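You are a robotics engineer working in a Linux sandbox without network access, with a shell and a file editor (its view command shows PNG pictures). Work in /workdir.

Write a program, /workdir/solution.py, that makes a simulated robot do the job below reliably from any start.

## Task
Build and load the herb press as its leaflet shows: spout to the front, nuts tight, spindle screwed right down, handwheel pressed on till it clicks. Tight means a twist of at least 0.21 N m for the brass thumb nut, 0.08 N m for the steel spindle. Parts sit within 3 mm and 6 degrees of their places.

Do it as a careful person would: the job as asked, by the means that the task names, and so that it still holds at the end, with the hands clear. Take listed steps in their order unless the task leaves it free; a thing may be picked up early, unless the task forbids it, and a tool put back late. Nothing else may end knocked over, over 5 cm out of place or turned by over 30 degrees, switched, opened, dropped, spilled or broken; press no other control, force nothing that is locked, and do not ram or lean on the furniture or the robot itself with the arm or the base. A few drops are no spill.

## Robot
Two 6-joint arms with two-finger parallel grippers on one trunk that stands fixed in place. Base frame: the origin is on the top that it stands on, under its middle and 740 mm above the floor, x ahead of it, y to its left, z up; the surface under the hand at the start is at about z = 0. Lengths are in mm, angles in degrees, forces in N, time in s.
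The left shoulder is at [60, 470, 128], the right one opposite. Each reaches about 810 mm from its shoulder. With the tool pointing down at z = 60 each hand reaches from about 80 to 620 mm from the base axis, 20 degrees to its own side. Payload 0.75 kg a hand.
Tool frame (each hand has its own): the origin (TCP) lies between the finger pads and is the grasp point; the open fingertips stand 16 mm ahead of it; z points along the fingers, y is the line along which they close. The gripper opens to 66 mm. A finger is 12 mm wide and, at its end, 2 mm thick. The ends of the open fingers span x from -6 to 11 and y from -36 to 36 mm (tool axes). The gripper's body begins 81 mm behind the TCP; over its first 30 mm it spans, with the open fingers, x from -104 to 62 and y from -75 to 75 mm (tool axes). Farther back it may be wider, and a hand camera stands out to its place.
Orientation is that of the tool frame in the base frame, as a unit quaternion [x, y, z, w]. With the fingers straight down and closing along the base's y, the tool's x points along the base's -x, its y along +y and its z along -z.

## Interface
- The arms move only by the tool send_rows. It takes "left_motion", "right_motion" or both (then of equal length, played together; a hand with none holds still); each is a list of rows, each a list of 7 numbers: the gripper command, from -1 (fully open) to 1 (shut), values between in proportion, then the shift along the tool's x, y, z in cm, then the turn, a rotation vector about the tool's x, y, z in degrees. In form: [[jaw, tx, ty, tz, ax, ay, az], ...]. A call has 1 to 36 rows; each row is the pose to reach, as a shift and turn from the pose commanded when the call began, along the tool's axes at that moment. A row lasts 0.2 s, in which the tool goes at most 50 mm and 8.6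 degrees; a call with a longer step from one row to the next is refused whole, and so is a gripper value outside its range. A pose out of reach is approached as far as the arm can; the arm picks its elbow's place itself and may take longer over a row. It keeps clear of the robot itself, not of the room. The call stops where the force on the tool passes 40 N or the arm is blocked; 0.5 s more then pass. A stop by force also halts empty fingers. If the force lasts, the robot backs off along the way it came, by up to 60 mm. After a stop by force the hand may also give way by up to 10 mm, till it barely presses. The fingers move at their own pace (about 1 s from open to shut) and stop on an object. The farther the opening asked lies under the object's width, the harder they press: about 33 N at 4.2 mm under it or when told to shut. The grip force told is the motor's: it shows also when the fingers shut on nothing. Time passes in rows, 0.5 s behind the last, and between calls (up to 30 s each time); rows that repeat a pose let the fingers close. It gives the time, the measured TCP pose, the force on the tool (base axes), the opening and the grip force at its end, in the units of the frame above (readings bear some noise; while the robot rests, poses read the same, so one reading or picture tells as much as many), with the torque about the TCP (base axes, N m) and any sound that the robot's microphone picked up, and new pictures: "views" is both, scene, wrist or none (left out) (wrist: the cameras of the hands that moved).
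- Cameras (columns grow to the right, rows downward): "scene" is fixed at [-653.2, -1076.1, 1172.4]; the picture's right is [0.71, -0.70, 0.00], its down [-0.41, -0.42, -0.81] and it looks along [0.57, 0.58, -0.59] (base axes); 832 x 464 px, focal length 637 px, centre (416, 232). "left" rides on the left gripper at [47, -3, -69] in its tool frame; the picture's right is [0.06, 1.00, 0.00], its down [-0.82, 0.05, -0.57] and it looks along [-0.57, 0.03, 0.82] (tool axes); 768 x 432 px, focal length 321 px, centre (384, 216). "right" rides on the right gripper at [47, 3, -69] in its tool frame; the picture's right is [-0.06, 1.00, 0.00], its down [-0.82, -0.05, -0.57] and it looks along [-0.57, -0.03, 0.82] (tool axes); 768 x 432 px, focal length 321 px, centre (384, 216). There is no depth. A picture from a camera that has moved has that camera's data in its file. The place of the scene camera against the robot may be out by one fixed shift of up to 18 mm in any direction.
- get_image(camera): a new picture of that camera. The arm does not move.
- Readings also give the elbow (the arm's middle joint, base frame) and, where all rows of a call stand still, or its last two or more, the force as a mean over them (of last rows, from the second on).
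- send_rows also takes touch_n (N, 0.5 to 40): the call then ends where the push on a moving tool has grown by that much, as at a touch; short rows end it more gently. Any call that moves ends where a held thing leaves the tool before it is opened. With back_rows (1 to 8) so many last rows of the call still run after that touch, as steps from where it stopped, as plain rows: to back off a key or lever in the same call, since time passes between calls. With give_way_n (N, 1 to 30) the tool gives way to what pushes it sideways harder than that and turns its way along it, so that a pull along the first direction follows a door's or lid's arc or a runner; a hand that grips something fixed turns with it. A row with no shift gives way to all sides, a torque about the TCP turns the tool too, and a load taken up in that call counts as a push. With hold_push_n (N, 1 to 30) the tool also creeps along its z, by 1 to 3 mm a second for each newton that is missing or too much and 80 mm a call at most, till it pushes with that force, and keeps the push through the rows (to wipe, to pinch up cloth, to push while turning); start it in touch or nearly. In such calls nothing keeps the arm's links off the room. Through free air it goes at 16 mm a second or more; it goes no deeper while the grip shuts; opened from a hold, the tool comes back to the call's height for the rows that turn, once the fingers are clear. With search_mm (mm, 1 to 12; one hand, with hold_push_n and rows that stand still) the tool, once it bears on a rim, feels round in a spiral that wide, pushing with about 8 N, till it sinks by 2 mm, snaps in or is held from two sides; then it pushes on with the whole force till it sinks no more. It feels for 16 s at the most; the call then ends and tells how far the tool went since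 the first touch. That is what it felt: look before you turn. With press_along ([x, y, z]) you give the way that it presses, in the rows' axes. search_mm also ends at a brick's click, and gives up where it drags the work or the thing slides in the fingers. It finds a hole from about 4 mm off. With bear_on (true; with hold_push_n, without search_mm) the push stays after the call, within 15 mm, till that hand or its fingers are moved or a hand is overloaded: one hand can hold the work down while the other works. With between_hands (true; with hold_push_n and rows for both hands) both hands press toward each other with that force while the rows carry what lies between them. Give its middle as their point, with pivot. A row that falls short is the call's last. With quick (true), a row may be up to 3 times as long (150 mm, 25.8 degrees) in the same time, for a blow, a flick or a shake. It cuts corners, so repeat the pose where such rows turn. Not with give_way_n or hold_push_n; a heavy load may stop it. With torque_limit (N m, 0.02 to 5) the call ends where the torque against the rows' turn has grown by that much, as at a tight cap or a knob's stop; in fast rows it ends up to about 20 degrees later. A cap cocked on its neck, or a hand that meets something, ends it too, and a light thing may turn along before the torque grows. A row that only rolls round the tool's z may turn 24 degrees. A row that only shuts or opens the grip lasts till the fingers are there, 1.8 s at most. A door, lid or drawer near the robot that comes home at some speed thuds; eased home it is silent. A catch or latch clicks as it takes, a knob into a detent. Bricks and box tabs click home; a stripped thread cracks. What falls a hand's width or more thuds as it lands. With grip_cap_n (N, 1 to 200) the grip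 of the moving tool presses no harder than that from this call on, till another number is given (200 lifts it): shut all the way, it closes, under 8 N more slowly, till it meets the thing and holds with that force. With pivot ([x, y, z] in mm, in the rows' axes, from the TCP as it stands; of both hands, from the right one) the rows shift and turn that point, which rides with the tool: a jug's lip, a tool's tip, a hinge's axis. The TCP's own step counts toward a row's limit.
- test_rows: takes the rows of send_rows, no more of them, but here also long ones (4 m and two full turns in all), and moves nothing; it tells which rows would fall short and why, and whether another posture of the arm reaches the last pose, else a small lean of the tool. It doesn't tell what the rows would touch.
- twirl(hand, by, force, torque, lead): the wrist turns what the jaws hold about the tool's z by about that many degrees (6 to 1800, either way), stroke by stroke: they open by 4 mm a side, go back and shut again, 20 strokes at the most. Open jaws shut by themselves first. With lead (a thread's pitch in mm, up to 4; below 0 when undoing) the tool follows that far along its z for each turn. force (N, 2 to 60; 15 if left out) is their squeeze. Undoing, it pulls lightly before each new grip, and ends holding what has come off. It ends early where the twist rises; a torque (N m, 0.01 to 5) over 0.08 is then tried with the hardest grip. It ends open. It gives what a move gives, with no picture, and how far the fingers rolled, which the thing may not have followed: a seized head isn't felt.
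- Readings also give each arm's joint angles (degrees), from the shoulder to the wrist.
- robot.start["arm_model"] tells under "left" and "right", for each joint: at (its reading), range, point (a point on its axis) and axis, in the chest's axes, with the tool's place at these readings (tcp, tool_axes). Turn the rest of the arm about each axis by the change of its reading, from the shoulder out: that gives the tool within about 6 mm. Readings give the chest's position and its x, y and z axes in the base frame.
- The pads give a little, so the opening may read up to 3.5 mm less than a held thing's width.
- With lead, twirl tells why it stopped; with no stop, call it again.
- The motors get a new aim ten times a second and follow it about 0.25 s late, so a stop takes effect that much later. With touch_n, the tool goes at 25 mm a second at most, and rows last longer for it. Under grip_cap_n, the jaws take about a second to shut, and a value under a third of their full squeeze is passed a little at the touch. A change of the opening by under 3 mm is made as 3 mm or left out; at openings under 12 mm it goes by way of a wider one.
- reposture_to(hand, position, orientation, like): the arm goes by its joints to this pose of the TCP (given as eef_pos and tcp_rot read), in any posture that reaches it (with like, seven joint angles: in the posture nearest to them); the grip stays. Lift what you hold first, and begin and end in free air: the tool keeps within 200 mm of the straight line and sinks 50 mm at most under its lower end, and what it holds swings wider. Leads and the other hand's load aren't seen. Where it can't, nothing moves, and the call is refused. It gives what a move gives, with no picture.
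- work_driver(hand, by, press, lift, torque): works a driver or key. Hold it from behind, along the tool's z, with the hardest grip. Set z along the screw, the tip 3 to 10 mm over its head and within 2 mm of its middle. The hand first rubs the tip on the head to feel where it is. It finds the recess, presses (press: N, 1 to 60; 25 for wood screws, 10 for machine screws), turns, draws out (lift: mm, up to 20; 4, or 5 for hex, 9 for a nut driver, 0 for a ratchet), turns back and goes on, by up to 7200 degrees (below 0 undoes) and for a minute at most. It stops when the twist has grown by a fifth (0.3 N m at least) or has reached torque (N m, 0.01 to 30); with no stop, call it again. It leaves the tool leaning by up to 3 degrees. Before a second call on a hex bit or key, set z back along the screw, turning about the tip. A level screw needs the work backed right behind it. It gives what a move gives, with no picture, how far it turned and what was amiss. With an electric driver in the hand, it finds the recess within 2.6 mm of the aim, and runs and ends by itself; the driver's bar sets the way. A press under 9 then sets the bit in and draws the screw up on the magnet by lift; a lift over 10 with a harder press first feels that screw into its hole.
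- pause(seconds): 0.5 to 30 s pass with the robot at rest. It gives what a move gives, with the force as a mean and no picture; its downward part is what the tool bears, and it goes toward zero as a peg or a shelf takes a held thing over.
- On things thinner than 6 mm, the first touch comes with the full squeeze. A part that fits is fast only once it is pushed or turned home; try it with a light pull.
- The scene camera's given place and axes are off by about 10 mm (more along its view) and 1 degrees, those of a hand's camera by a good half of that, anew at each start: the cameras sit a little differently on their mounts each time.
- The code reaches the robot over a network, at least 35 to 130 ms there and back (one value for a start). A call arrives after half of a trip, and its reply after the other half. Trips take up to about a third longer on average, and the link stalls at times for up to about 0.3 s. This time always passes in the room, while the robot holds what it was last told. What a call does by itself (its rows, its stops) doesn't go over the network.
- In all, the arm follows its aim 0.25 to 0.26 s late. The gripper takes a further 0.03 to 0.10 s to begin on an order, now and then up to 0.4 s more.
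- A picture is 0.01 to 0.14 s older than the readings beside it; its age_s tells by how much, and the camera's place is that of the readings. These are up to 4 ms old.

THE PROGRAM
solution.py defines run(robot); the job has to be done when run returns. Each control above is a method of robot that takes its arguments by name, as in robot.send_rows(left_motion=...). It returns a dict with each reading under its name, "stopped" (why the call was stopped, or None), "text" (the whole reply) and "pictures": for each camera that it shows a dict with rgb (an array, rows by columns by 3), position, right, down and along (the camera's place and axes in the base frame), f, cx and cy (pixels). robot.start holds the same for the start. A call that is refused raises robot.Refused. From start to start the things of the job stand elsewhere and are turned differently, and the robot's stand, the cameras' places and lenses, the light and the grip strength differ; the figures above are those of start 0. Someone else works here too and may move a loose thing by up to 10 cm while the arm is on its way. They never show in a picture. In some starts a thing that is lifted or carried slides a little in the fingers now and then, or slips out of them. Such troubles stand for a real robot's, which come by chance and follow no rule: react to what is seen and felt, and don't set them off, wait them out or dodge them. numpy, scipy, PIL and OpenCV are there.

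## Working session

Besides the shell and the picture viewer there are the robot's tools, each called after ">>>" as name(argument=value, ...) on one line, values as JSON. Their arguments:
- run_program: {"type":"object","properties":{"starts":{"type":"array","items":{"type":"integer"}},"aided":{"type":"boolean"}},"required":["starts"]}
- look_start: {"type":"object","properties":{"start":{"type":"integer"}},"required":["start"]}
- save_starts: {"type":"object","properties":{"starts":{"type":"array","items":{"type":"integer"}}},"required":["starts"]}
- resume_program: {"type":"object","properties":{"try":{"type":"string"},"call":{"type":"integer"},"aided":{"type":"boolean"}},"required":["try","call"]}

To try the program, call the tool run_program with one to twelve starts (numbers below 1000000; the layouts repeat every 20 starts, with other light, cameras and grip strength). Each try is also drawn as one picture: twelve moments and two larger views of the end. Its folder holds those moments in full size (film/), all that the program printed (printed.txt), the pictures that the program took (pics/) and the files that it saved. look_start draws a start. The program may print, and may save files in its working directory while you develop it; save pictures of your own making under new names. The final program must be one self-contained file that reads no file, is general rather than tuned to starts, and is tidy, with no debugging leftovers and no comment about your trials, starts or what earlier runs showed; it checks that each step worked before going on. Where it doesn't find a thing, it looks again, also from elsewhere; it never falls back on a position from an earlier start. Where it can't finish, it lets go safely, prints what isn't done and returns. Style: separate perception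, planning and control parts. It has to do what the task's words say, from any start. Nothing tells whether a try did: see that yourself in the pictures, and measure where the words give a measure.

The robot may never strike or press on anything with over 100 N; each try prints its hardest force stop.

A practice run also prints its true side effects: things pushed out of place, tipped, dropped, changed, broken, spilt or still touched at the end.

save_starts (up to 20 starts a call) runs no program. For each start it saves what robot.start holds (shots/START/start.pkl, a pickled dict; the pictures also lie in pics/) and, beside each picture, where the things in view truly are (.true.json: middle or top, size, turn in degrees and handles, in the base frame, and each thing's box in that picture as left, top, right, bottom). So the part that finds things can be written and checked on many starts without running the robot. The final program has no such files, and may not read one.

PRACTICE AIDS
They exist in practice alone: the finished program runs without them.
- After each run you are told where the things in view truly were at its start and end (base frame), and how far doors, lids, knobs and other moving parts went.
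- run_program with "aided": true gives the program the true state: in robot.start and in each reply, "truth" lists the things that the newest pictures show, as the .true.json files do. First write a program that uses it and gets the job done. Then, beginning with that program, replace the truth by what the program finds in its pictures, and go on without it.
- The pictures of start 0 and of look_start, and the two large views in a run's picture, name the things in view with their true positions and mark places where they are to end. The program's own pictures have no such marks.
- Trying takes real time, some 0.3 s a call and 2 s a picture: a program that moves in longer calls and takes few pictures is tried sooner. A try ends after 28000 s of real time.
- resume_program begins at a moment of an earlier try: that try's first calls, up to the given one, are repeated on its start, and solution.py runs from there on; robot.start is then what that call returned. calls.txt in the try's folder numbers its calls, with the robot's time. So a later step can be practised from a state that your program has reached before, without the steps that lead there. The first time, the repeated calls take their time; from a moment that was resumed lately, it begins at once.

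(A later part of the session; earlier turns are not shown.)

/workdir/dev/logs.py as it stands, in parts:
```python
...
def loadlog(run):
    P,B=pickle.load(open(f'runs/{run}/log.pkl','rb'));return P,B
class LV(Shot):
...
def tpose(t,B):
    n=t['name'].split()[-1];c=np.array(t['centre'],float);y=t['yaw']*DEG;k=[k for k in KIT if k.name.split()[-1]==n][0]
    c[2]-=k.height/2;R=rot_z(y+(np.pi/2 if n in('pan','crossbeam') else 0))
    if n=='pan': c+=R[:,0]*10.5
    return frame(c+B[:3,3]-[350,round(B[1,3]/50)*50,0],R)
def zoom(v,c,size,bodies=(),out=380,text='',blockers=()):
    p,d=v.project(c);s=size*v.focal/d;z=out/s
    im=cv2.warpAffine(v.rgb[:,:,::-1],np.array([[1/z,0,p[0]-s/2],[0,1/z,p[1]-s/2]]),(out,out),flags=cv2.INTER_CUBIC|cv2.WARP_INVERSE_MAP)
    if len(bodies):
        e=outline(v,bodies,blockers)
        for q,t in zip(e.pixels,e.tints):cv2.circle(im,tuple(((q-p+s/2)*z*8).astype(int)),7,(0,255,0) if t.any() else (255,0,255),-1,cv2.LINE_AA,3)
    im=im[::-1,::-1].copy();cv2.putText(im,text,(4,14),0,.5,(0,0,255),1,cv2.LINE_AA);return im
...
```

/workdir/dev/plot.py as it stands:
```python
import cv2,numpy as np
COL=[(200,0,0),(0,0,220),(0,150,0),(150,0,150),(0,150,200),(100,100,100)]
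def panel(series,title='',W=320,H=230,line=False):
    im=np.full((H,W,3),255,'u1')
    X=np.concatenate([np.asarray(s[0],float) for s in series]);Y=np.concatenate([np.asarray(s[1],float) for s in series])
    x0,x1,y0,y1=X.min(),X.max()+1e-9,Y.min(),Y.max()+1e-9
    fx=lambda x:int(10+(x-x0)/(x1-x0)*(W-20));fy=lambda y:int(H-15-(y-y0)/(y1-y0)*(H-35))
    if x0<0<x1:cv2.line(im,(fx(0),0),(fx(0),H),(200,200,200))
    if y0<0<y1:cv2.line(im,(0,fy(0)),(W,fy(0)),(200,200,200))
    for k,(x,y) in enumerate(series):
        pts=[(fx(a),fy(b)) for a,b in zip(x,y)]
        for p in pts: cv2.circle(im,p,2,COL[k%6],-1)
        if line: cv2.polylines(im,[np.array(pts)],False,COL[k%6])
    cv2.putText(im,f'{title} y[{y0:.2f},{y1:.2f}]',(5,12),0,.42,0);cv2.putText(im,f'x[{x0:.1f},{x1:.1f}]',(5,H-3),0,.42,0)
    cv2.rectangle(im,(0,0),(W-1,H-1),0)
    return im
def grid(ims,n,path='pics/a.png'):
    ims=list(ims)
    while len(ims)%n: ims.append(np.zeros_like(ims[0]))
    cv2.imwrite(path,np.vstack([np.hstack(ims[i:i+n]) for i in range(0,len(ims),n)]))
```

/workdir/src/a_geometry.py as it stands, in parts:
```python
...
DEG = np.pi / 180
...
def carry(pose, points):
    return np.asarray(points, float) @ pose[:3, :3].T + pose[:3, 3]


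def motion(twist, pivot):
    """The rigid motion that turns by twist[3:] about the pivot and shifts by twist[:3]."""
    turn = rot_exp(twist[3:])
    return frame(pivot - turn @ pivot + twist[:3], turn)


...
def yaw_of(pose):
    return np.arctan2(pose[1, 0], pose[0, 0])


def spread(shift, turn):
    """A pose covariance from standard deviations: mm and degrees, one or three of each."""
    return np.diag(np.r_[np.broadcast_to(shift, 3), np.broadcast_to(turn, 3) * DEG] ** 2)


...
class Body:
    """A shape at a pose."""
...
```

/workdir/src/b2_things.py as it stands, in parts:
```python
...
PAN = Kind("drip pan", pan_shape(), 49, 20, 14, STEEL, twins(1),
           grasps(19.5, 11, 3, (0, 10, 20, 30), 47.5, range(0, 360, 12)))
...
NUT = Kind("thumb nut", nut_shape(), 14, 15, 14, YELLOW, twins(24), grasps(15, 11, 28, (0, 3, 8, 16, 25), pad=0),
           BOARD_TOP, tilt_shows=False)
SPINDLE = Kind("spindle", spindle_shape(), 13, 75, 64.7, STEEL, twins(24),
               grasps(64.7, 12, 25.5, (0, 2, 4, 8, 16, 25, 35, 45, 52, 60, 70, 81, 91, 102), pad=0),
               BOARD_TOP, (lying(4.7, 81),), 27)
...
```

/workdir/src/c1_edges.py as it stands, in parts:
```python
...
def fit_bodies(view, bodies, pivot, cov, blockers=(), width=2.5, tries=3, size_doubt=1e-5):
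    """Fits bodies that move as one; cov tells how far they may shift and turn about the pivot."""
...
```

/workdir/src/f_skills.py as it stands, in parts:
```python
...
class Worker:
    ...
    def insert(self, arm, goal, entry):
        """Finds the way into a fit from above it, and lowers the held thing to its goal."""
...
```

```bash
cd /workdir && awk '/==== #337/{p=1} /==== #425/{exit} p' runs/032_start7/trace.txt | grep -v "align True" | sed -E "s/ +/ /g; s/pic([0-9]+) [0-9.]+\/[0-9]+( \[[^]]*\])?/p\1/" | cut -c1-170; echo; awk '/#639 /{p=1} /#664 /{exit} p' runs/032_start7/trace.txt | sed -E "s/ +/ /g; s/pic([0-9]+) [0-9.]+\/[0-9]+( \[[^]]*\])?/p\1/" | cut -c1-170; echo;  awk '/#491 /{p=1} /==== #563/{exit} p' runs/032_start3/trace.txt | sed -E "s/ +/ /g; s/pic([0-9]+) [0-9.]+\/[0-9]+( \[[^]]*\])?/p\1/" | cut -c1-170
```

```text
==== #337 t=712.5 pillar
#337 t=712.5 PICK pillar left 45 True [110.9 325.9 10.0][0.0 0.0 0.0]
 #340 p96 locate pillar 0.70/84 [109.5 326.4 9.4][-0.0 -0.0 -0.0] err[-0.5 0.4 -0.6] true[110 326 59] tilt 0
 #342 p97 locate pillar 0.75/118 [109.8 326.1 9.4][-0.1 0.0 -0.0] err[-0.3 0.1 -0.6] true[110 326 59] tilt 0
 #345 dip to 92.1 short -0.7 xy [-1.5 -1.2] F [-0.6, 0.5, 1.4]
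 #346 gripped gap 16.7 32.6 [-1.4 0.0 0.4 0.0 0.1 0.0]
 #348 p98 hold True 0.74/143 0.76/140 [-1.5 1.0 -0.8 -0.1 1.2 0.8] [106.9 326.8 56.1][1.3 -0.2 -0.6] err[-1.0 0.7 -0.9] true[109 326 106] tilt 1
 #350 p99 hold True 0.77/142 0.74/138 [-1.1 1.0 -1.2 -0.1 1.8 0.8] [-0.8 -72.8 197.4][0.2 -0.3 -45.1] err[0.4 -0.1 0.4] true[-1 -73 246] tilt 2
 #352 p100 slid? False 0.77/142 0.74/136 err[-0.4 -0.3 0.3] true[0 -71 193] tilt 2
 #357 dip to 136.5 short -2.9 xy [0.0 0.0] F [-1.2, 4.8, -1.9]
 #358 dip to 113.6 short 0.7 xy [-0.6 -0.2] F [2.7, -6.2, 0.5]
 #359 dip to 94.3 short 3.2 xy [0.4 -0.2] F [0.8, -3.8, -0.9]
 #361 dip to 77.5 short 3.8 xy [0.7 0.1] F [-0.2, -0.1, 1.5]
 #363 dip to 61.3 short 4.1 xy [0.3 -0.0] F [0.1, -2.0, 1.4]
 #366 p101 slid? False 0.78/141 0.76/136 err[-0.3 -0.3 0.6] true[1 -70 193] tilt 1
 #373 dip to 136.5 short -0.5 xy [0.0 0.6] F [-1.6, 4.6, -1.4]
 #374 dip to 116.0 short 0.4 xy [1.0 -0.0] F [2.3, -5.6, 0.7]
 #375 dip to 96.4 short 0.9 xy [-0.1 0.7] F [2.9, -6.0, 0.6]
 #377 dip to 77.3 short 4.5 xy [0.0 0.1] F [1.3, -1.3, 2.1]
 #380 p102 hold True 0.79/142 0.77/136 [-0.1 0.6 -2.1 -0.0 2.8 0.5] [-0.7 -69.6 198.0][0.9 -0.6 -44.3] err[0.0 -0.1 -0.0] true[0 -70 247] tilt 1
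 #384 p103 slid? False 0.77/139 0.77/136 err[0.2 0.0 -0.2] true[-1 -71 195] tilt 2
 #391 align False off [0.2 -0.5 0.0 -0.2 -0.0 -0.0] h4.2 
 #395 dip to 136.5 short 0.4 xy [0.4 -0.0] F [-1.0, 2.5, 1.3]
 #396 dip to 116.9 short 1.1 xy [0.6 -0.2] F [2.2, -6.2, 0.1]
 #397 dip to 98.0 short -0.5 xy [0.3 0.4] F [2.1, -3.0, 1.8]
 #398 dip to 77.5 short 3.5 xy [0.5 -0.1] F [1.3, -0.6, 0.7]
 #400 dip to 61.0 short 4.3 xy [1.1 -0.4] F [0.4, -1.1, 1.7]
 #402 p104 slid? False 0.79/140 0.79/136 err[0.2 -0.3 -0.2] true[0 -71 198] tilt 1
 #409 dip to 136.5 short 0.4 xy [-0.0 -0.4] F [-0.3, 1.4, -0.1]
 #410 dip to 116.9 short 2.5 xy [0.0 -0.4] F [2.1, -5.5, 0.0]
 #411 dip to 99.4 short 2.9 xy [-0.4 -0.8] F [2.4, -4.9, 0.2]
 #412 dip to 82.3 short 1.6 xy [-1.0 -0.7] F [0.1, -1.0, 1.2]
 #413 dip to 64.0 short 3.4 xy [-1.2 -0.9] F [1.0, -0.5, 0.5]
 #415 dip to 47.4 short 3.6 xy [-1.0 -0.6] F [0.5, -0.9, 0.0]
 #416 dip to 31.1 short 4.0 xy [-0.7 -0.5] F [0.8, 0.5, 0.2]
 #417 dip to 15.0 short 3.4 xy [-1.1 -0.8] F [0.2, -1.2, 0.1]
 #420 dip to 14.0 short 0.3 xy [-1.0 -0.7] F [0.0, 0.1, 2.0]
 #423 p105 locate pillar 0.00/0 None
 #425 p106 locate pillar 0.77/140 [0.6 -73.8 13.1][-0.3 0.7 0.0] err[0.3 -1.2 -1.0] true[0 -72 63] tilt 0
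 CHECKED [0.0 -0.6 -1.0] err[0.3 -1.2 -1.0] true[0 -72 63] tilt 0

 #639 p146 locate thumb nut 0.33/173 None
 #639 dip to 143.3 short -2.2 xy [0.8 0.7] F [-0.4, -1.0, -0.7]
 #641 stroke True 160 0.02 gap 26.8 [0.4 -71.9 150.7] F [0.0, -0.5, 5.6]
 #644 p147 locate thumb nut 0.34/174 [-0.0 -72.2 131.0][0.0 0.1 45.0] err[0.0 -0.2 -1.5] true[0 -72 140] tilt 0
 #644 dip to 140.5 short -1.2 xy [1.3 0.7] F [0.5, 0.6, 0.1]
 #646 stroke True 160 -0.01 gap 27.0 [0.5 -71.6 148.8] F [0.2, 0.6, 5.1]
 #649 p148 locate thumb nut 0.35/174 [-0.2 -72.4 129.2][0.0 0.1 45.0] err[-0.2 -0.4 -2.3] true[0 -72 139] tilt 0
 #649 dip to 138.7 short -1.0 xy [1.4 0.6] F [0.9, 1.1, 0.3]
 #651 stroke True 160 0.02 gap 26.8 [0.5 -71.3 147.5] F [1.5, 0.0, 2.0]
 #654 p149 locate thumb nut 0.36/174 [-0.2 -72.2 128.2][0.0 0.1 45.0] err[-0.2 -0.2 -2.3] true[0 -72 138] tilt 0
 #654 dip to 137.7 short -1.7 xy [0.9 -0.0] F [-1.0, -1.1, 0.6]
 #656 send_rows {'torque_limit': 0.1} STOP stopped in row 13 (right hand): the torque grew by the amount asked; the commanded pose is now the measured one
 #656 stroke False -59 -0.18 gap 26.6 [-0.3 -71.5 146.5] F [-2.0, -1.5, 0.2]
 -58:0.17 -55:0.32 -52:0.34 tight True

 #491 p110 locate thumb nut 0.32/173 None
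 #491 dip to 143.6 short -1.4 xy [-0.1 -0.0] F [1.8, 2.7, 0.7]
 #493 stroke True 160 0.05 gap 27.0 [-0.1 -72.4 152.3] F [-1.1, -2.1, -1.0]
 #496 p111 locate thumb nut 0.33/172 [0.4 -71.9 132.6][0.1 -0.0 60.0] err[0.4 0.0 -0.9] true[0 -72 141] tilt 0
 #496 dip to 142.1 short -1.3 xy [-0.1 -1.3] F [-1.5, -3.3, -1.1]
 #498 stroke True 160 0.01 gap 27.0 [-0.2 -72.4 150.8] F [2.0, 0.8, 1.0]
 #501 p112 locate thumb nut 0.34/172 [0.2 -72.1 131.7][0.0 -0.0 60.0] err[0.2 -0.1 -0.8] true[0 -72 140] tilt 0
 #501 dip to 141.2 short -0.5 xy [0.2 -0.1] F [1.3, 2.6, 0.7]
 #503 stroke True 160 0.03 gap 26.6 [-0.0 -72.1 152.9] F [1.1, 1.7, 1.4]
 #506 p113 locate thumb nut 0.37/172 [0.4 -72.0 130.6][0.1 -0.1 60.0] err[0.4 0.0 -0.9] true[0 -72 139] tilt 0
 #507 dip to 140.1 short -3.1 xy [-0.0 -0.7] F [-3.4, -5.3, -2.5]
 #509 send_rows {'torque_limit': 0.1} STOP stopped in row 28 (right hand): the torque grew by the amount asked; the commanded pose is now the measured one
 #509 stroke False 87 -0.03 gap 26.6 [0.2 -72.0 146.3] F [1.9, 2.9, 6.1]
 89:0.07 93:0.01 96:0.05 100:0.04 104:0.08 107:0.09 110:0.06 tight False
 #520 p114 locate thumb nut 0.37/173 [0.6 -71.9 129.7][0.1 -0.0 60.0] err[0.6 0.1 -0.8] true[0 -72 138] tilt 0
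 #520 dip to 139.2 short 0.9 xy [0.8 0.5] F [-0.9, -0.7, -1.1]
 #522 send_rows {'torque_limit': 0.1} STOP stopped in row 14 (right hand): the torque grew by the amount asked; the commanded pose is now the measured one
 #522 stroke False -41 -0.12 gap 26.6 [0.3 -72.0 150.1] F [1.8, 2.4, 6.8]
 -39:0.06 -35:0.11 -32:0.07 -28:0.09 -25:0.10 -22:0.16 -18:0.14 -15:0.20 -12:0.26 -9:0.32 -5:0.30 -2:0.40 tight True
 #538 p115 locate thumb nut 0.36/172 [0.4 -72.1 129.7][0.1 -0.1 60.0] err[0.4 -0.1 0.2] true[0 -72 137] tilt 0
 #539 dip to 139.2 short -2.8 xy [1.3 -0.6] F [-1.6, -2.2, -1.2]
 -159:0.35 -155:0.26 -151:0.26 -147:0.17 -144:0.15 -141:0.24 -138:0.29 -134:0.32 -131:0.30 -126:0.14 -123:0.16 -120:0.28 -117:0.27 -112:0.09 -108:0.12 -105:0.07 -101:0.05
 -97:-0.01 tight True

 #563 p116 locate thumb nut 0.54/175 [0.0 -71.9 129.0][-0.2 0.0 0.0] err[-0.0 0.1 -0.5] true[0 -72 137] tilt 0
 CHECKED [-0.0 0.1 -1.0] err[-0.0 0.1 -0.5] true[0 -72 137] tilt 0
```

```bash
cd /workdir && cat dev/core.py | head -30; cd /workdir && PYTHONPATH=dev OMP_NUM_THREADS=1 python3 dev/logs.py 032_start7 18:pan:t:170 19:pan:t:170 21:pan:t:170 23:pan:t:170 032_start3 18:pan:t:170 19:pan:t:170 21:pan:t:170 23:pan:t:170; ls -t /tmp/*.png | head -2
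```

```text
import pickle,sys,glob,json
for f in sorted(glob.glob('/workdir/src/*.py')): exec(compile(open(f).read(),f,'exec'))
from plot import *
np.set_printoptions(precision=2,suppress=True,linewidth=200)
def campose(p):
    R=Rotation.from_matrix(np.array([p['right'],p['down'],p['along']]).T).as_matrix()
    return frame(p['position'],R)
def toolpose(r,h): return frame(r[h+'_eef_pos'],Rotation.from_quat(r[h+'_tcp_rot']).as_matrix())
def draw(view,bodies,blockers=(),z=2,crop=None,text=''):
    im=cv2.resize(view.rgb[:,:,::-1].clip(0,255).astype('u1'),None,fx=z,fy=z,interpolation=cv2.INTER_CUBIC)
    e=outline(view,bodies,blockers)
    for p,t in zip(e.pixels,e.tints): cv2.circle(im,tuple((((p+.5)*z-.5)*8).astype(int)),6,(0,255,0) if t.any() else (255,0,255),-1,cv2.LINE_AA,3)
    if crop is not None:
        if np.isscalar(crop):
            c=e.pixels.mean(0) if len(e) else np.array([384,216]); x=int(np.clip(c[0]-crop/2,0,768-crop));y=int(np.clip(c[1]-crop/2,0,432-crop));crop=(x,y,x+crop,y+crop)
        im=im[int(crop[1]*z):int(crop[1]*z)+int((crop[3]-crop[1])*z),int(crop[0]*z):int(crop[0]*z)+int((crop[2]-crop[0])*z)].copy()
    cv2.putText(im,text,(4,14),0,.5,(0,0,255),1,cv2.LINE_AA)
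    return im
def calibrate_shape(build,par,free,groups,iters=4,sig=None,verbose=True):
    """groups: list of dict(views=[(view,arg)], pose=4x4 (world motion), pivot, cov). build(par,arg)->[Body]"""
    for it in range(iters):
        n=len(free);H=np.diag([1/(sig or {}).get(k,5.)**2 for k in free]);g=np.zeros(n);keep=[];rs=[]
        wid=[2.5,1.6,1.1,.8][min(it,3)]
        for G in groups:
            A=[];B=[];Y=[];W=[]
            for view,arg in G['views']:
                mk=lambda p:[b.moved(G['pose']) for b in build(p,arg)]
                bodies=mk(par);e=outline(view,bodies)
                if len(e)<8: continue
                off,st=edge_candidates(view,e,np.ceil(2.5*wid+1),.8)
/tmp/z.pngTraceback (most recent call last):
  File "/workdir/dev/logs.py", line 1, in <module>
    from core import *
  File "/workdir/dev/core.py", line 2, in <module>
    for f in sorted(glob.glob('/workdir/src/*.py')): exec(compile(open(f).read(),f,'exec'))
                                                     ~~~~^^^^^^^^^^^^^^^^^^^^^^^^^^^^^^^^^^
  File "/workdir/src/a_geometry.py", line 13, in <module>
    import cv2
ModuleNotFoundError: No module named 'cv2'
```

```bash
cd /workdir && echo $PYTHONPATH; OMP_NUM_THREADS=1 python3 dev/logs.py 032_start7 18:pan:t:170 19:pan:t:170 21:pan:t:170 23:pan:t:170 032_start3 18:pan:t:170 19:pan:t:170 21:pan:t:170 23:pan:t:170; grep -n "def grid" -A6 dev/plot.py
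```

```text
17:def grid(ims,n,path='pics/a.png'):
18-    ims=list(ims)
19-    while len(ims)%n: ims.append(np.zeros_like(ims[0]))
20-    cv2.imwrite(path,np.vstack([np.hstack(ims[i:i+n]) for i in range(0,len(ims),n)]))
```

View /workdir/pics/a.png

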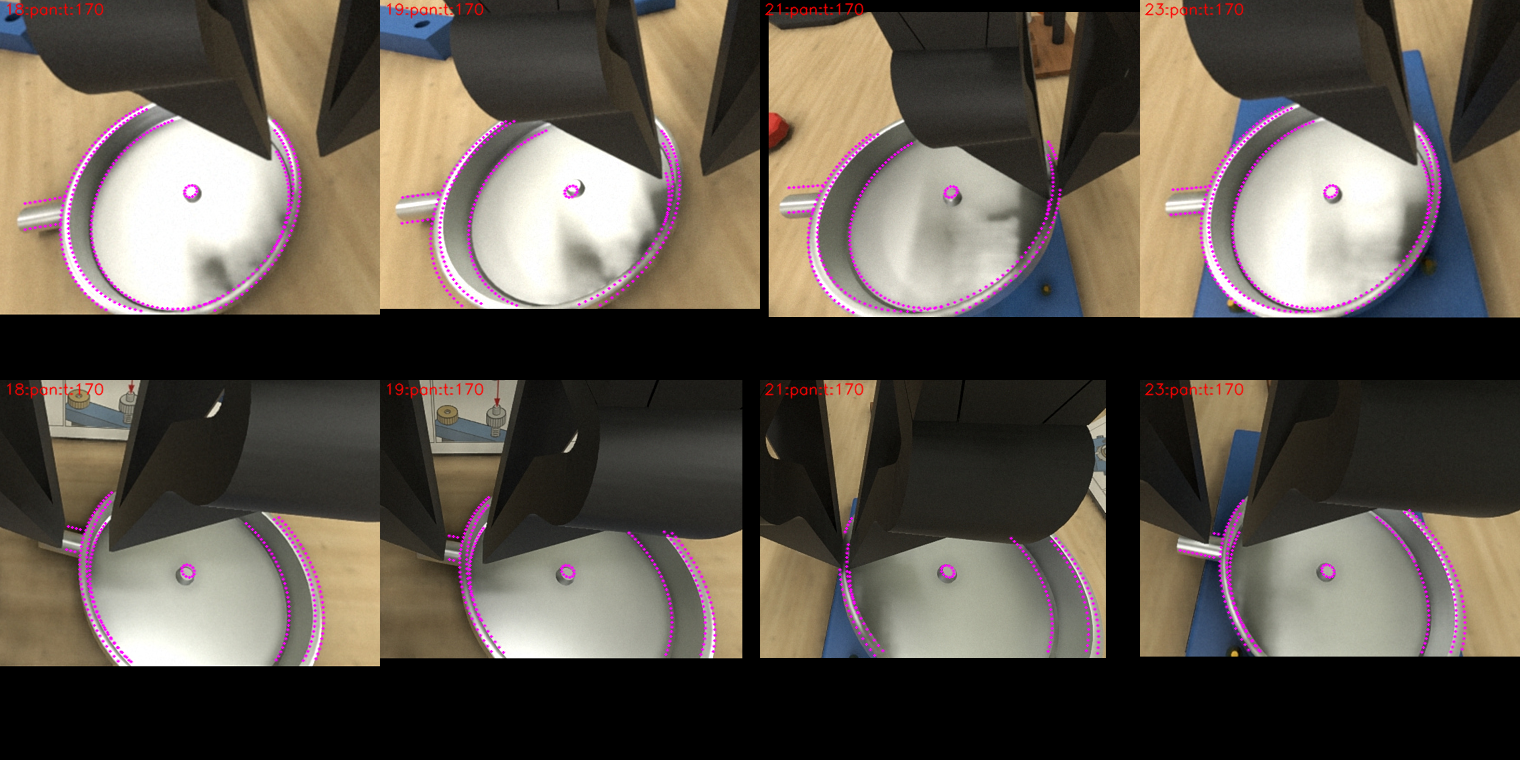

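```bash
cd /workdir && cat > /tmp/sp.py <<'E'
import sys;sys.path.insert(0,'/workdir/dev')
from logs import *
ims=[]
for r,ids in(('032_start7',(18,19,20,21,22,23,24)),('022_start6',(18,21,23))):
    P,B=loadlog(r)
    for i in ids:
        p=P[i];v=LV(p);T=[tpose(t,B) for t in p['truth'] if 'pan' in t['name']]
        if not T: continue
        T=T[0];f=fit_bodies(v,[Body(PAN.shape,T)],T[:3,3],spread(2,(.5,.5,.01)),width=6,size_doubt=.01);T=f.motion@T
        ims.append(zoom(v,carry(T,(-58,0,12)),45,[Body(PAN.shape,T)],300,f'{i} {yaw_of(T)/DEG:.0f}'))
grid(ims,5)
E
OMP_NUM_THREADS=1 python3 /tmp/sp.py
```

```text
(no output)
```

View /workdir/pics/a.png

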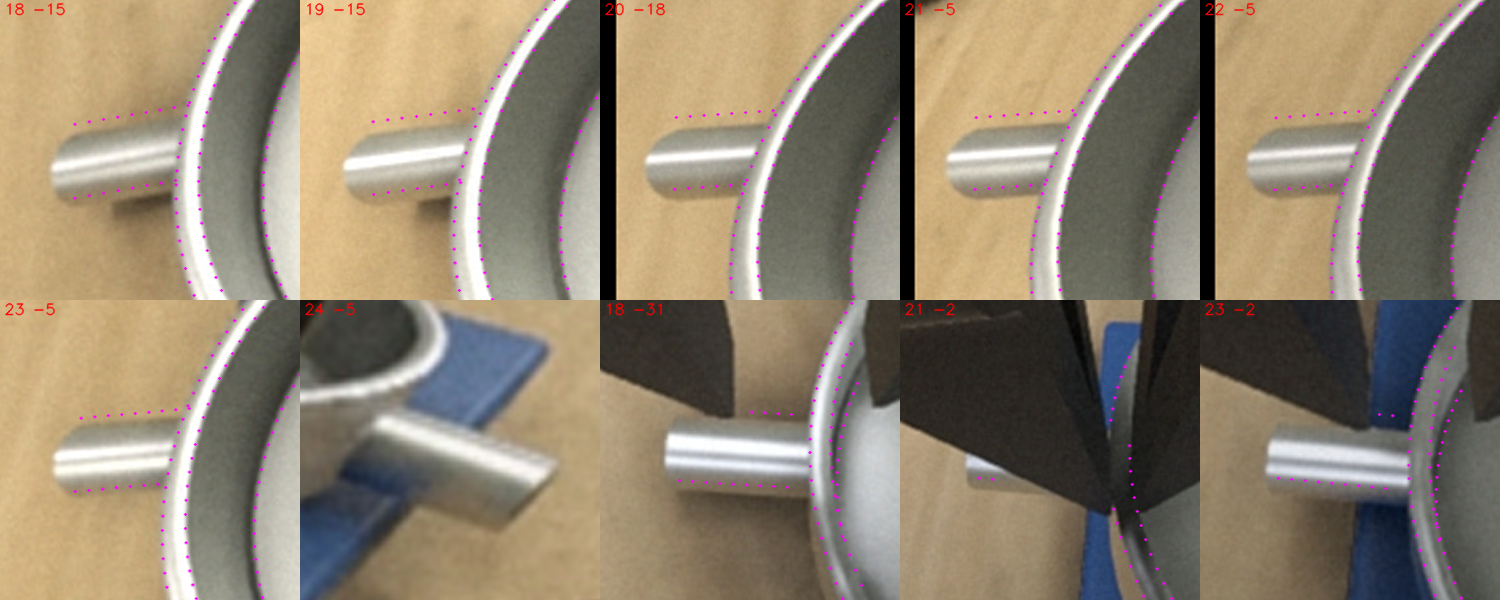

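```bash
cd /workdir && cat > /tmp/sp.py <<'E'
import sys;sys.path.insert(0,'/workdir/dev')
from logs import *
ims=[]
for r,k,ids in(('032_start7',NUT,(113,115,122,128)),('032_start3',NUT,(116,)),('032_start3',SPINDLE,(117,118,119,121,123))):
    P,B=loadlog(r)
    for i in ids:
        p=P[i];v=LV(p);T=min([T for nm,T in p['things'] if nm==k.name],key=lambda T:np.linalg.norm(T[:3,3]-v.tool[:3,3]))
        f=fit_bodies(v,[Body(k.shape,T)],carry(T,(0,0,k.face)),spread(2,(1,1,1)),width=6,size_doubt=.01);T=f.motion@T
        ims.append(zoom(v,carry(T,(0,0,k.height*.6)),42 if k is NUT else 90,[Body(k.shape,T)],300 ,f'{i} {f.score:.2f}'))
grid(ims,5)
E
OMP_NUM_THREADS=1 python3 /tmp/sp.py; sed -n 190,276p src/a_geometry.py
```

```text
class Shape:
    """A rigid thing: solids that hide and obstruct, and the edges that a camera can see.

    tint is the direction in colour space in which the thing differs from what is behind it;
    without one, any change of colour counts as its outline. ripple tells how far the true
    outline strays from the modelled one. A soft thing shows no edges but its silhouette.
    """

    def __init__(self, tint=None, spacing=1.5, ripple=0.0, soft=False):
        self.tint = np.zeros(3) if tint is None else unit(tint)
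        self.spacing, self.ripple, self.soft = spacing, ripple, soft
        self.solids, self.barrels = [], []
        self.points, self.tangents = np.zeros((0, 3)), np.zeros((0, 3))
        self.tinted = np.zeros(0, bool)

    def _add(self, points, tangents, tinted):
        self.points = np.vstack([self.points, points])
        self.tangents = np.vstack([self.tangents, np.broadcast_to(tangents, points.shape)])
        self.tinted = np.r_[self.tinted, np.full(len(points), tinted)]
        return self

    def _fractions(self, length):
        count = max(int(round(length) / self.spacing), 3)
        return (np.arange(count) + 0.5) / count

    def solid(self, *solids):
        self.solids += solids
        return self

    def ring(self, radius, z, at=(0, 0), tinted=True):
        angles = 2 * np.pi * self._fractions(max(2 * np.pi * round(radius), 12 * self.spacing))
        c, s = np.cos(angles), np.sin(angles)
        points = np.c_[at[0] + radius * c, at[1] + radius * s, np.full(len(c), z)]
        return self._add(points, np.c_[-s, c, 0 * c], tinted)

    def line(self, a, b, tinted=True):
        a, b = np.array(a, float), np.array(b, float)
        return self._add(a + np.outer(self._fractions(np.linalg.norm(b - a)), b - a), unit(b - a), tinted)

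    def barrel(self, radius, a, b, tinted=True):
        """The two side lines of a cylinder from a to b, which depend on the viewpoint."""
        a, b = np.array(a, float), np.array(b, float)
        spine = a + np.outer(self._fractions(np.linalg.norm(b - a)), b - a)
        self.barrels.append((radius, spine, unit(b - a), tinted))
        return self

    def drum(self, radius, z0, z1, bore=0.0, at=(0, 0), foot=True, tinted=True):
        """An upright cylinder with its rims and side lines."""
        self.solid(Tube(radius, z0, z1, bore, at)).ring(radius, z1, at, tinted)
        self.barrel(radius, (*at, z0), (*at, z1), tinted)
        if foot:
            self.ring(radius, z0, at, tinted)
        return self.ring(bore, z1, at, tinted) if bore else self

    def slab(self, xs, ys, zs):
        """A box with its twelve edges."""
        self.solid(block(xs, ys, zs))
        for a, b in itertools.combinations(itertools.product(xs, ys, zs), 2):
            if sum(p != q for p, q in zip(a, b)) == 1:
                self.line(a, b)
        return self

    def cloud(self):
        return np.vstack([solid.surface(6.0) for solid in self.solids])

    def corners(self):
        return self.cloud[ConvexHull(self.cloud).vertices]

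    def edges(self, eye):
        """Edge points, their tangents and tint flags, as seen from eye in the shape's frame."""
        points, tangents, tinted = [self.points], [self.tangents], [self.tinted]
        for radius, spine, axis, flag in self.barrels:
            toward = eye - spine[0]
            toward = toward - axis * (toward @ axis)
            lean = min(radius / (np.linalg.norm(toward) + 1e-9), 0.99)
            for side in (-1, 1):
                normal = lean * unit(toward) + side * np.sqrt(1 - lean ** 2) * np.cross(axis, unit(toward))
                points.append(spine + radius * normal)
                tangents.append(np.broadcast_to(axis, spine.shape))
                tinted.append(np.full(len(spine), flag))
        return np.vstack(points), np.vstack(tangents), np.concatenate(tinted)


@dataclass
```

View /workdir/pics/a.png

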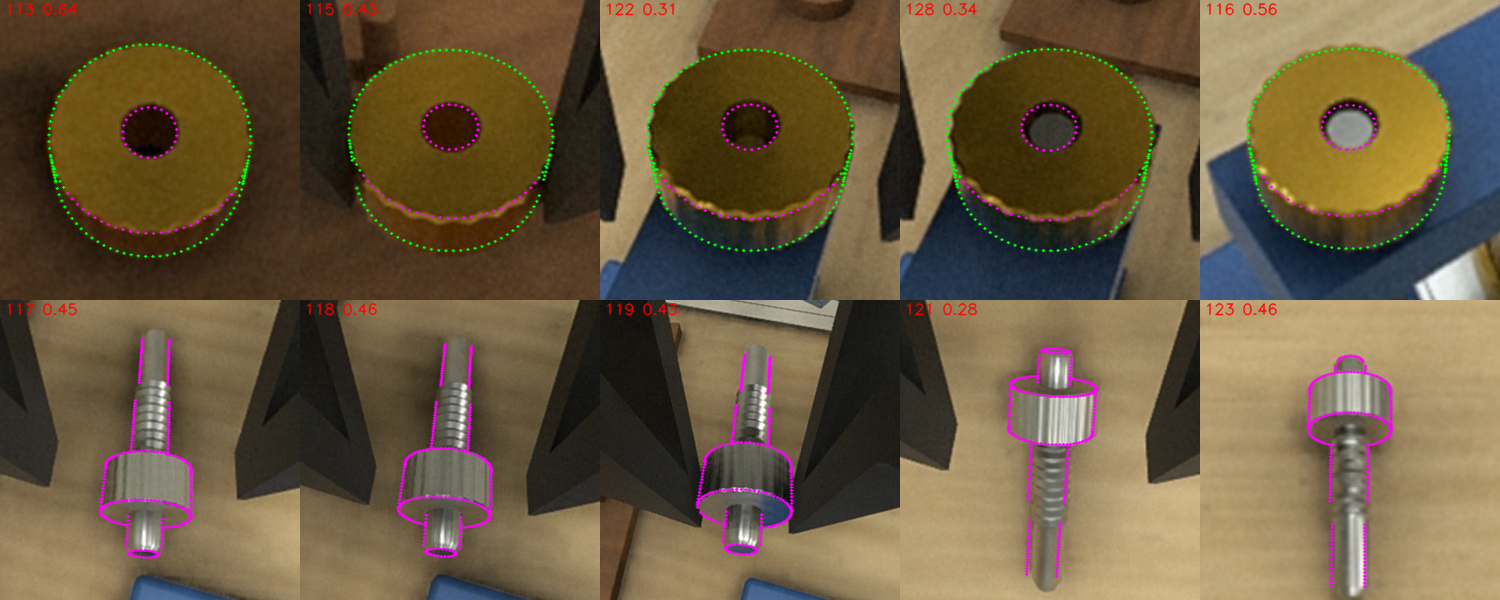

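```bash
cd /workdir && ls -la . src dev runs | head -120 && wc -l src/*
```

```text
.:
total 156
drwxr-xr-x  9 agent agent   4096 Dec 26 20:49 .
drwxr-xr-x 22 root  root    4096 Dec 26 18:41 ..
drwxr-xr-x  2 agent agent   4096 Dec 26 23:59 dev
drwxr-xr-x  2 agent agent   4096 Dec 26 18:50 pics
drwxr-xr-x 64 agent agent   4096 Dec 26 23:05 runs
drwxr-xr-x  2 agent agent   4096 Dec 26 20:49 scenes
drwxr-xr-x 22 agent agent   4096 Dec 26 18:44 shots
-rw-r--r--  1 agent agent 112936 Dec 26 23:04 solution.py
drwxr-xr-x  2 agent agent   4096 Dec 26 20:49 src
drwxr-xr-x  3 agent agent   4096 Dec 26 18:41 start0
-rw-r--r--  1 agent agent    694 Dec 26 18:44 tab.py

dev:
total 2008
drwxr-xr-x 2 agent agent   4096 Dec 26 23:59 .
drwxr-xr-x 9 agent agent   4096 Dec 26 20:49 ..
-rw-r--r-- 1 agent agent    422 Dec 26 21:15 aims.py
-rw-r--r-- 1 agent agent   3989 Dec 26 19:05 basefit.py
-rw-r--r-- 1 agent agent   2809 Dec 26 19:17 basefit2.py
-rw-r--r-- 1 agent agent   3308 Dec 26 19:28 basefit3.py
-rw-r--r-- 1 agent agent    741 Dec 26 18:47 basepos.py
-rw-r--r-- 1 agent agent    287 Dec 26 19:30 build.py
-rw-r--r-- 1 agent agent 925756 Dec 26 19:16 camposes.pkl
-rw-r--r-- 1 agent agent 925790 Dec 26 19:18 camposes2.pkl
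-rw-r--r-- 1 agent agent    945 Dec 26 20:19 chk.py
-rw-r--r-- 1 agent agent   3954 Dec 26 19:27 core.py
-rw-r--r-- 1 agent agent    928 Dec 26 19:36 crops.py
-rw-r--r-- 1 agent agent   1287 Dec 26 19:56 det.py
-rw-r--r-- 1 agent agent   1241 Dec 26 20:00 det2.py
-rw-r--r-- 1 agent agent    381 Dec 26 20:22 ed.py
-rw-r--r-- 1 agent agent   2203 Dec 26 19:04 fing.py
-rw-r--r-- 1 agent agent    971 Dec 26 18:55 fr.py
-rw-r--r-- 1 agent agent    911 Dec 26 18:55 fr2.py
-rw-r--r-- 1 agent agent    868 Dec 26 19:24 fr3.py
-rw-r--r-- 1 agent agent   1031 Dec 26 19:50 hw.py
-rw-r--r-- 1 agent agent   1434 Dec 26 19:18 kfit.py
-rw-r--r-- 1 agent agent   1289 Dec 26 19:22 kfit2.py
-rw-r--r-- 1 agent agent    462 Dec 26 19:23 kfit3.py
-rw-r--r-- 1 agent agent   1593 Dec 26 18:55 kin.py
-rw-r--r-- 1 agent agent   1333 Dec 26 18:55 lib0.py
-rw-r--r-- 1 agent agent   2048 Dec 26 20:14 logs.py
-rw-r--r-- 1 agent agent   4492 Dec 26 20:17 mfit.py
-rw-r--r-- 1 agent agent    488 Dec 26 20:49 mkscenes.py
-rw-r--r-- 1 agent agent   3581 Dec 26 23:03 mock.py
-rw-r--r-- 1 agent agent     41 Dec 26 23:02 mock_extra.py
-rw-r--r-- 1 agent agent   4843 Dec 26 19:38 partfit.py
-rw-r--r-- 1 agent agent   1541 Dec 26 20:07 plan.py
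-rw-r--r-- 1 agent agent   1152 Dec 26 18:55 plot.py
-rw-r--r-- 1 agent agent   1750 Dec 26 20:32 sag.py
-rw-r--r-- 1 agent agent    336 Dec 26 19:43 sheet.py
-rwxr-xr-x 1 agent agent    608 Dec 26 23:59 sm.sh
-rw-r--r-- 1 agent agent   2175 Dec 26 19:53 surv.py
-rwxr-xr-x 1 agent agent    288 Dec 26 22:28 tr.sh
-rw-r--r-- 1 agent agent    980 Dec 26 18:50 v1.py
-rw-r--r-- 1 agent agent   5271 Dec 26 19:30 x_collect.py
-rw-r--r-- 1 agent agent   1184 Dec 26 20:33 x_creep.py
-rw-r--r-- 1 agent agent   6361 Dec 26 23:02 x_log.py
-rw-r--r-- 1 agent agent   1046 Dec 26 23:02 x_state.py
-rw-r--r-- 1 agent agent   1211 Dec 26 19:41 x_survey.py
-rw-r--r-- 1 agent agent    352 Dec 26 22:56 x_t.py

runs:
total 256
drwxr-xr-x 64 agent agent 4096 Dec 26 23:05 .
drwxr-xr-x  9 agent agent 4096 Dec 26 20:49 ..
drwxr-xr-x  3 agent agent 4096 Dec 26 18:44 002_start1
drwxr-xr-x  4 agent agent 4096 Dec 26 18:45 003_start0
drwxr-xr-x  4 agent agent 4096 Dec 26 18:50 004_start4
drwxr-xr-x  4 agent agent 4096 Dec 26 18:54 005_start0
drwxr-xr-x  4 agent agent 4096 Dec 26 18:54 005_start15
drwxr-xr-x  4 agent agent 4096 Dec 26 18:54 005_start4
drwxr-xr-x  4 agent agent 4096 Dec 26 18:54 005_start7
drwxr-xr-x  4 agent agent 4096 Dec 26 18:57 006_start4
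drwxr-xr-x  4 agent agent 4096 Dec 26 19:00 007_start4
drwxr-xr-x  4 agent agent 4096 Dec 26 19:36 008_start0
drwxr-xr-x  4 agent agent 4096 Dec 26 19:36 008_start4
drwxr-xr-x  4 agent agent 4096 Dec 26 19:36 008_start7
drwxr-xr-x  4 agent agent 4096 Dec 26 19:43 009_start1
drwxr-xr-x  4 agent agent 4096 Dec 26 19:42 009_start10
drwxr-xr-x  4 agent agent 4096 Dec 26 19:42 009_start13
drwxr-xr-x  4 agent agent 4096 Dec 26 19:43 009_start14
drwxr-xr-x  4 agent agent 4096 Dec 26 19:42 009_start15
drwxr-xr-x  4 agent agent 4096 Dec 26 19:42 009_start16
drwxr-xr-x  4 agent agent 4096 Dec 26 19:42 009_start17
drwxr-xr-x  4 agent agent 4096 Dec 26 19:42 009_start2
drwxr-xr-x  4 agent agent 4096 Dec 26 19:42 009_start3
drwxr-xr-x  4 agent agent 4096 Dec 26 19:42 009_start6
drwxr-xr-x  4 agent agent 4096 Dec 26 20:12 010_start15
drwxr-xr-x  4 agent agent 4096 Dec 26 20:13 010_start2
drwxr-xr-x  4 agent agent 4096 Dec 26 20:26 011_start1
drwxr-xr-x  4 agent agent 4096 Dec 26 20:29 011_start15
drwxr-xr-x  4 agent agent 4096 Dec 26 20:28 011_start2
drwxr-xr-x  4 agent agent 4096 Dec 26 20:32 012_start2
drwxr-xr-x  4 agent agent 4096 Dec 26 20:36 013_start2
drwxr-xr-x  4 agent agent 4096 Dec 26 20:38 014_start1
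drwxr-xr-x  4 agent agent 4096 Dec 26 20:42 015_start1
drwxr-xr-x  4 agent agent 4096 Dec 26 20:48 016_start1
drwxr-xr-x  4 agent agent 4096 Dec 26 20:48 016_start15
drwxr-xr-x  4 agent agent 4096 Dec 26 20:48 016_start2
drwxr-xr-x  4 agent agent 4096 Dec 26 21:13 017_start1
drwxr-xr-x  4 agent agent 4096 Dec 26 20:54 017_start15
drwxr-xr-x  4 agent agent 4096 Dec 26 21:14 017_start2
drwxr-xr-x  4 agent agent 4096 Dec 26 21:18 018_start2
drwxr-xr-x  4 agent agent 4096 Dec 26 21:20 019_start2
drwxr-xr-x  4 agent agent 4096 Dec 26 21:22 020_start2
drwxr-xr-x  4 agent agent 4096 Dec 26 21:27 021_start2
drwxr-xr-x  4 agent agent 4096 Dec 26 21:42 022_start1
drwxr-xr-x  4 agent agent 4096 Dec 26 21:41 022_start6
drwxr-xr-x  4 agent agent 4096 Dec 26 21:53 023_start1
drwxr-xr-x  4 agent agent 4096 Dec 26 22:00 024_start1
drwxr-xr-x  4 agent agent 4096 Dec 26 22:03 025_start1
drwxr-xr-x  4 agent agent 4096 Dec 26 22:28 026_start1
drwxr-xr-x  4 agent agent 4096 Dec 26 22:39 027_start1
drwxr-xr-x  4 agent agent 4096 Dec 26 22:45 028_start1
drwxr-xr-x  4 agent agent 4096 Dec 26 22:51 029_start1
drwxr-xr-x  4 agent agent 4096 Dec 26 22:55 030_start1
drwxr-xr-x  4 agent agent 4096 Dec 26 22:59 031_start1
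   305 src/a_geometry.py
    99 src/b1_robot_model.py
   236 src/b2_things.py
   220 src/c1_edges.py
   165 src/c2_calibration.py
   210 src/c3_finding.py
   136 src/c4_scene.py
   204 src/d_planning.py
   235 src/e_control.py
   336 src/f_skills.py
    91 src/g_job.py
  2237 total
```

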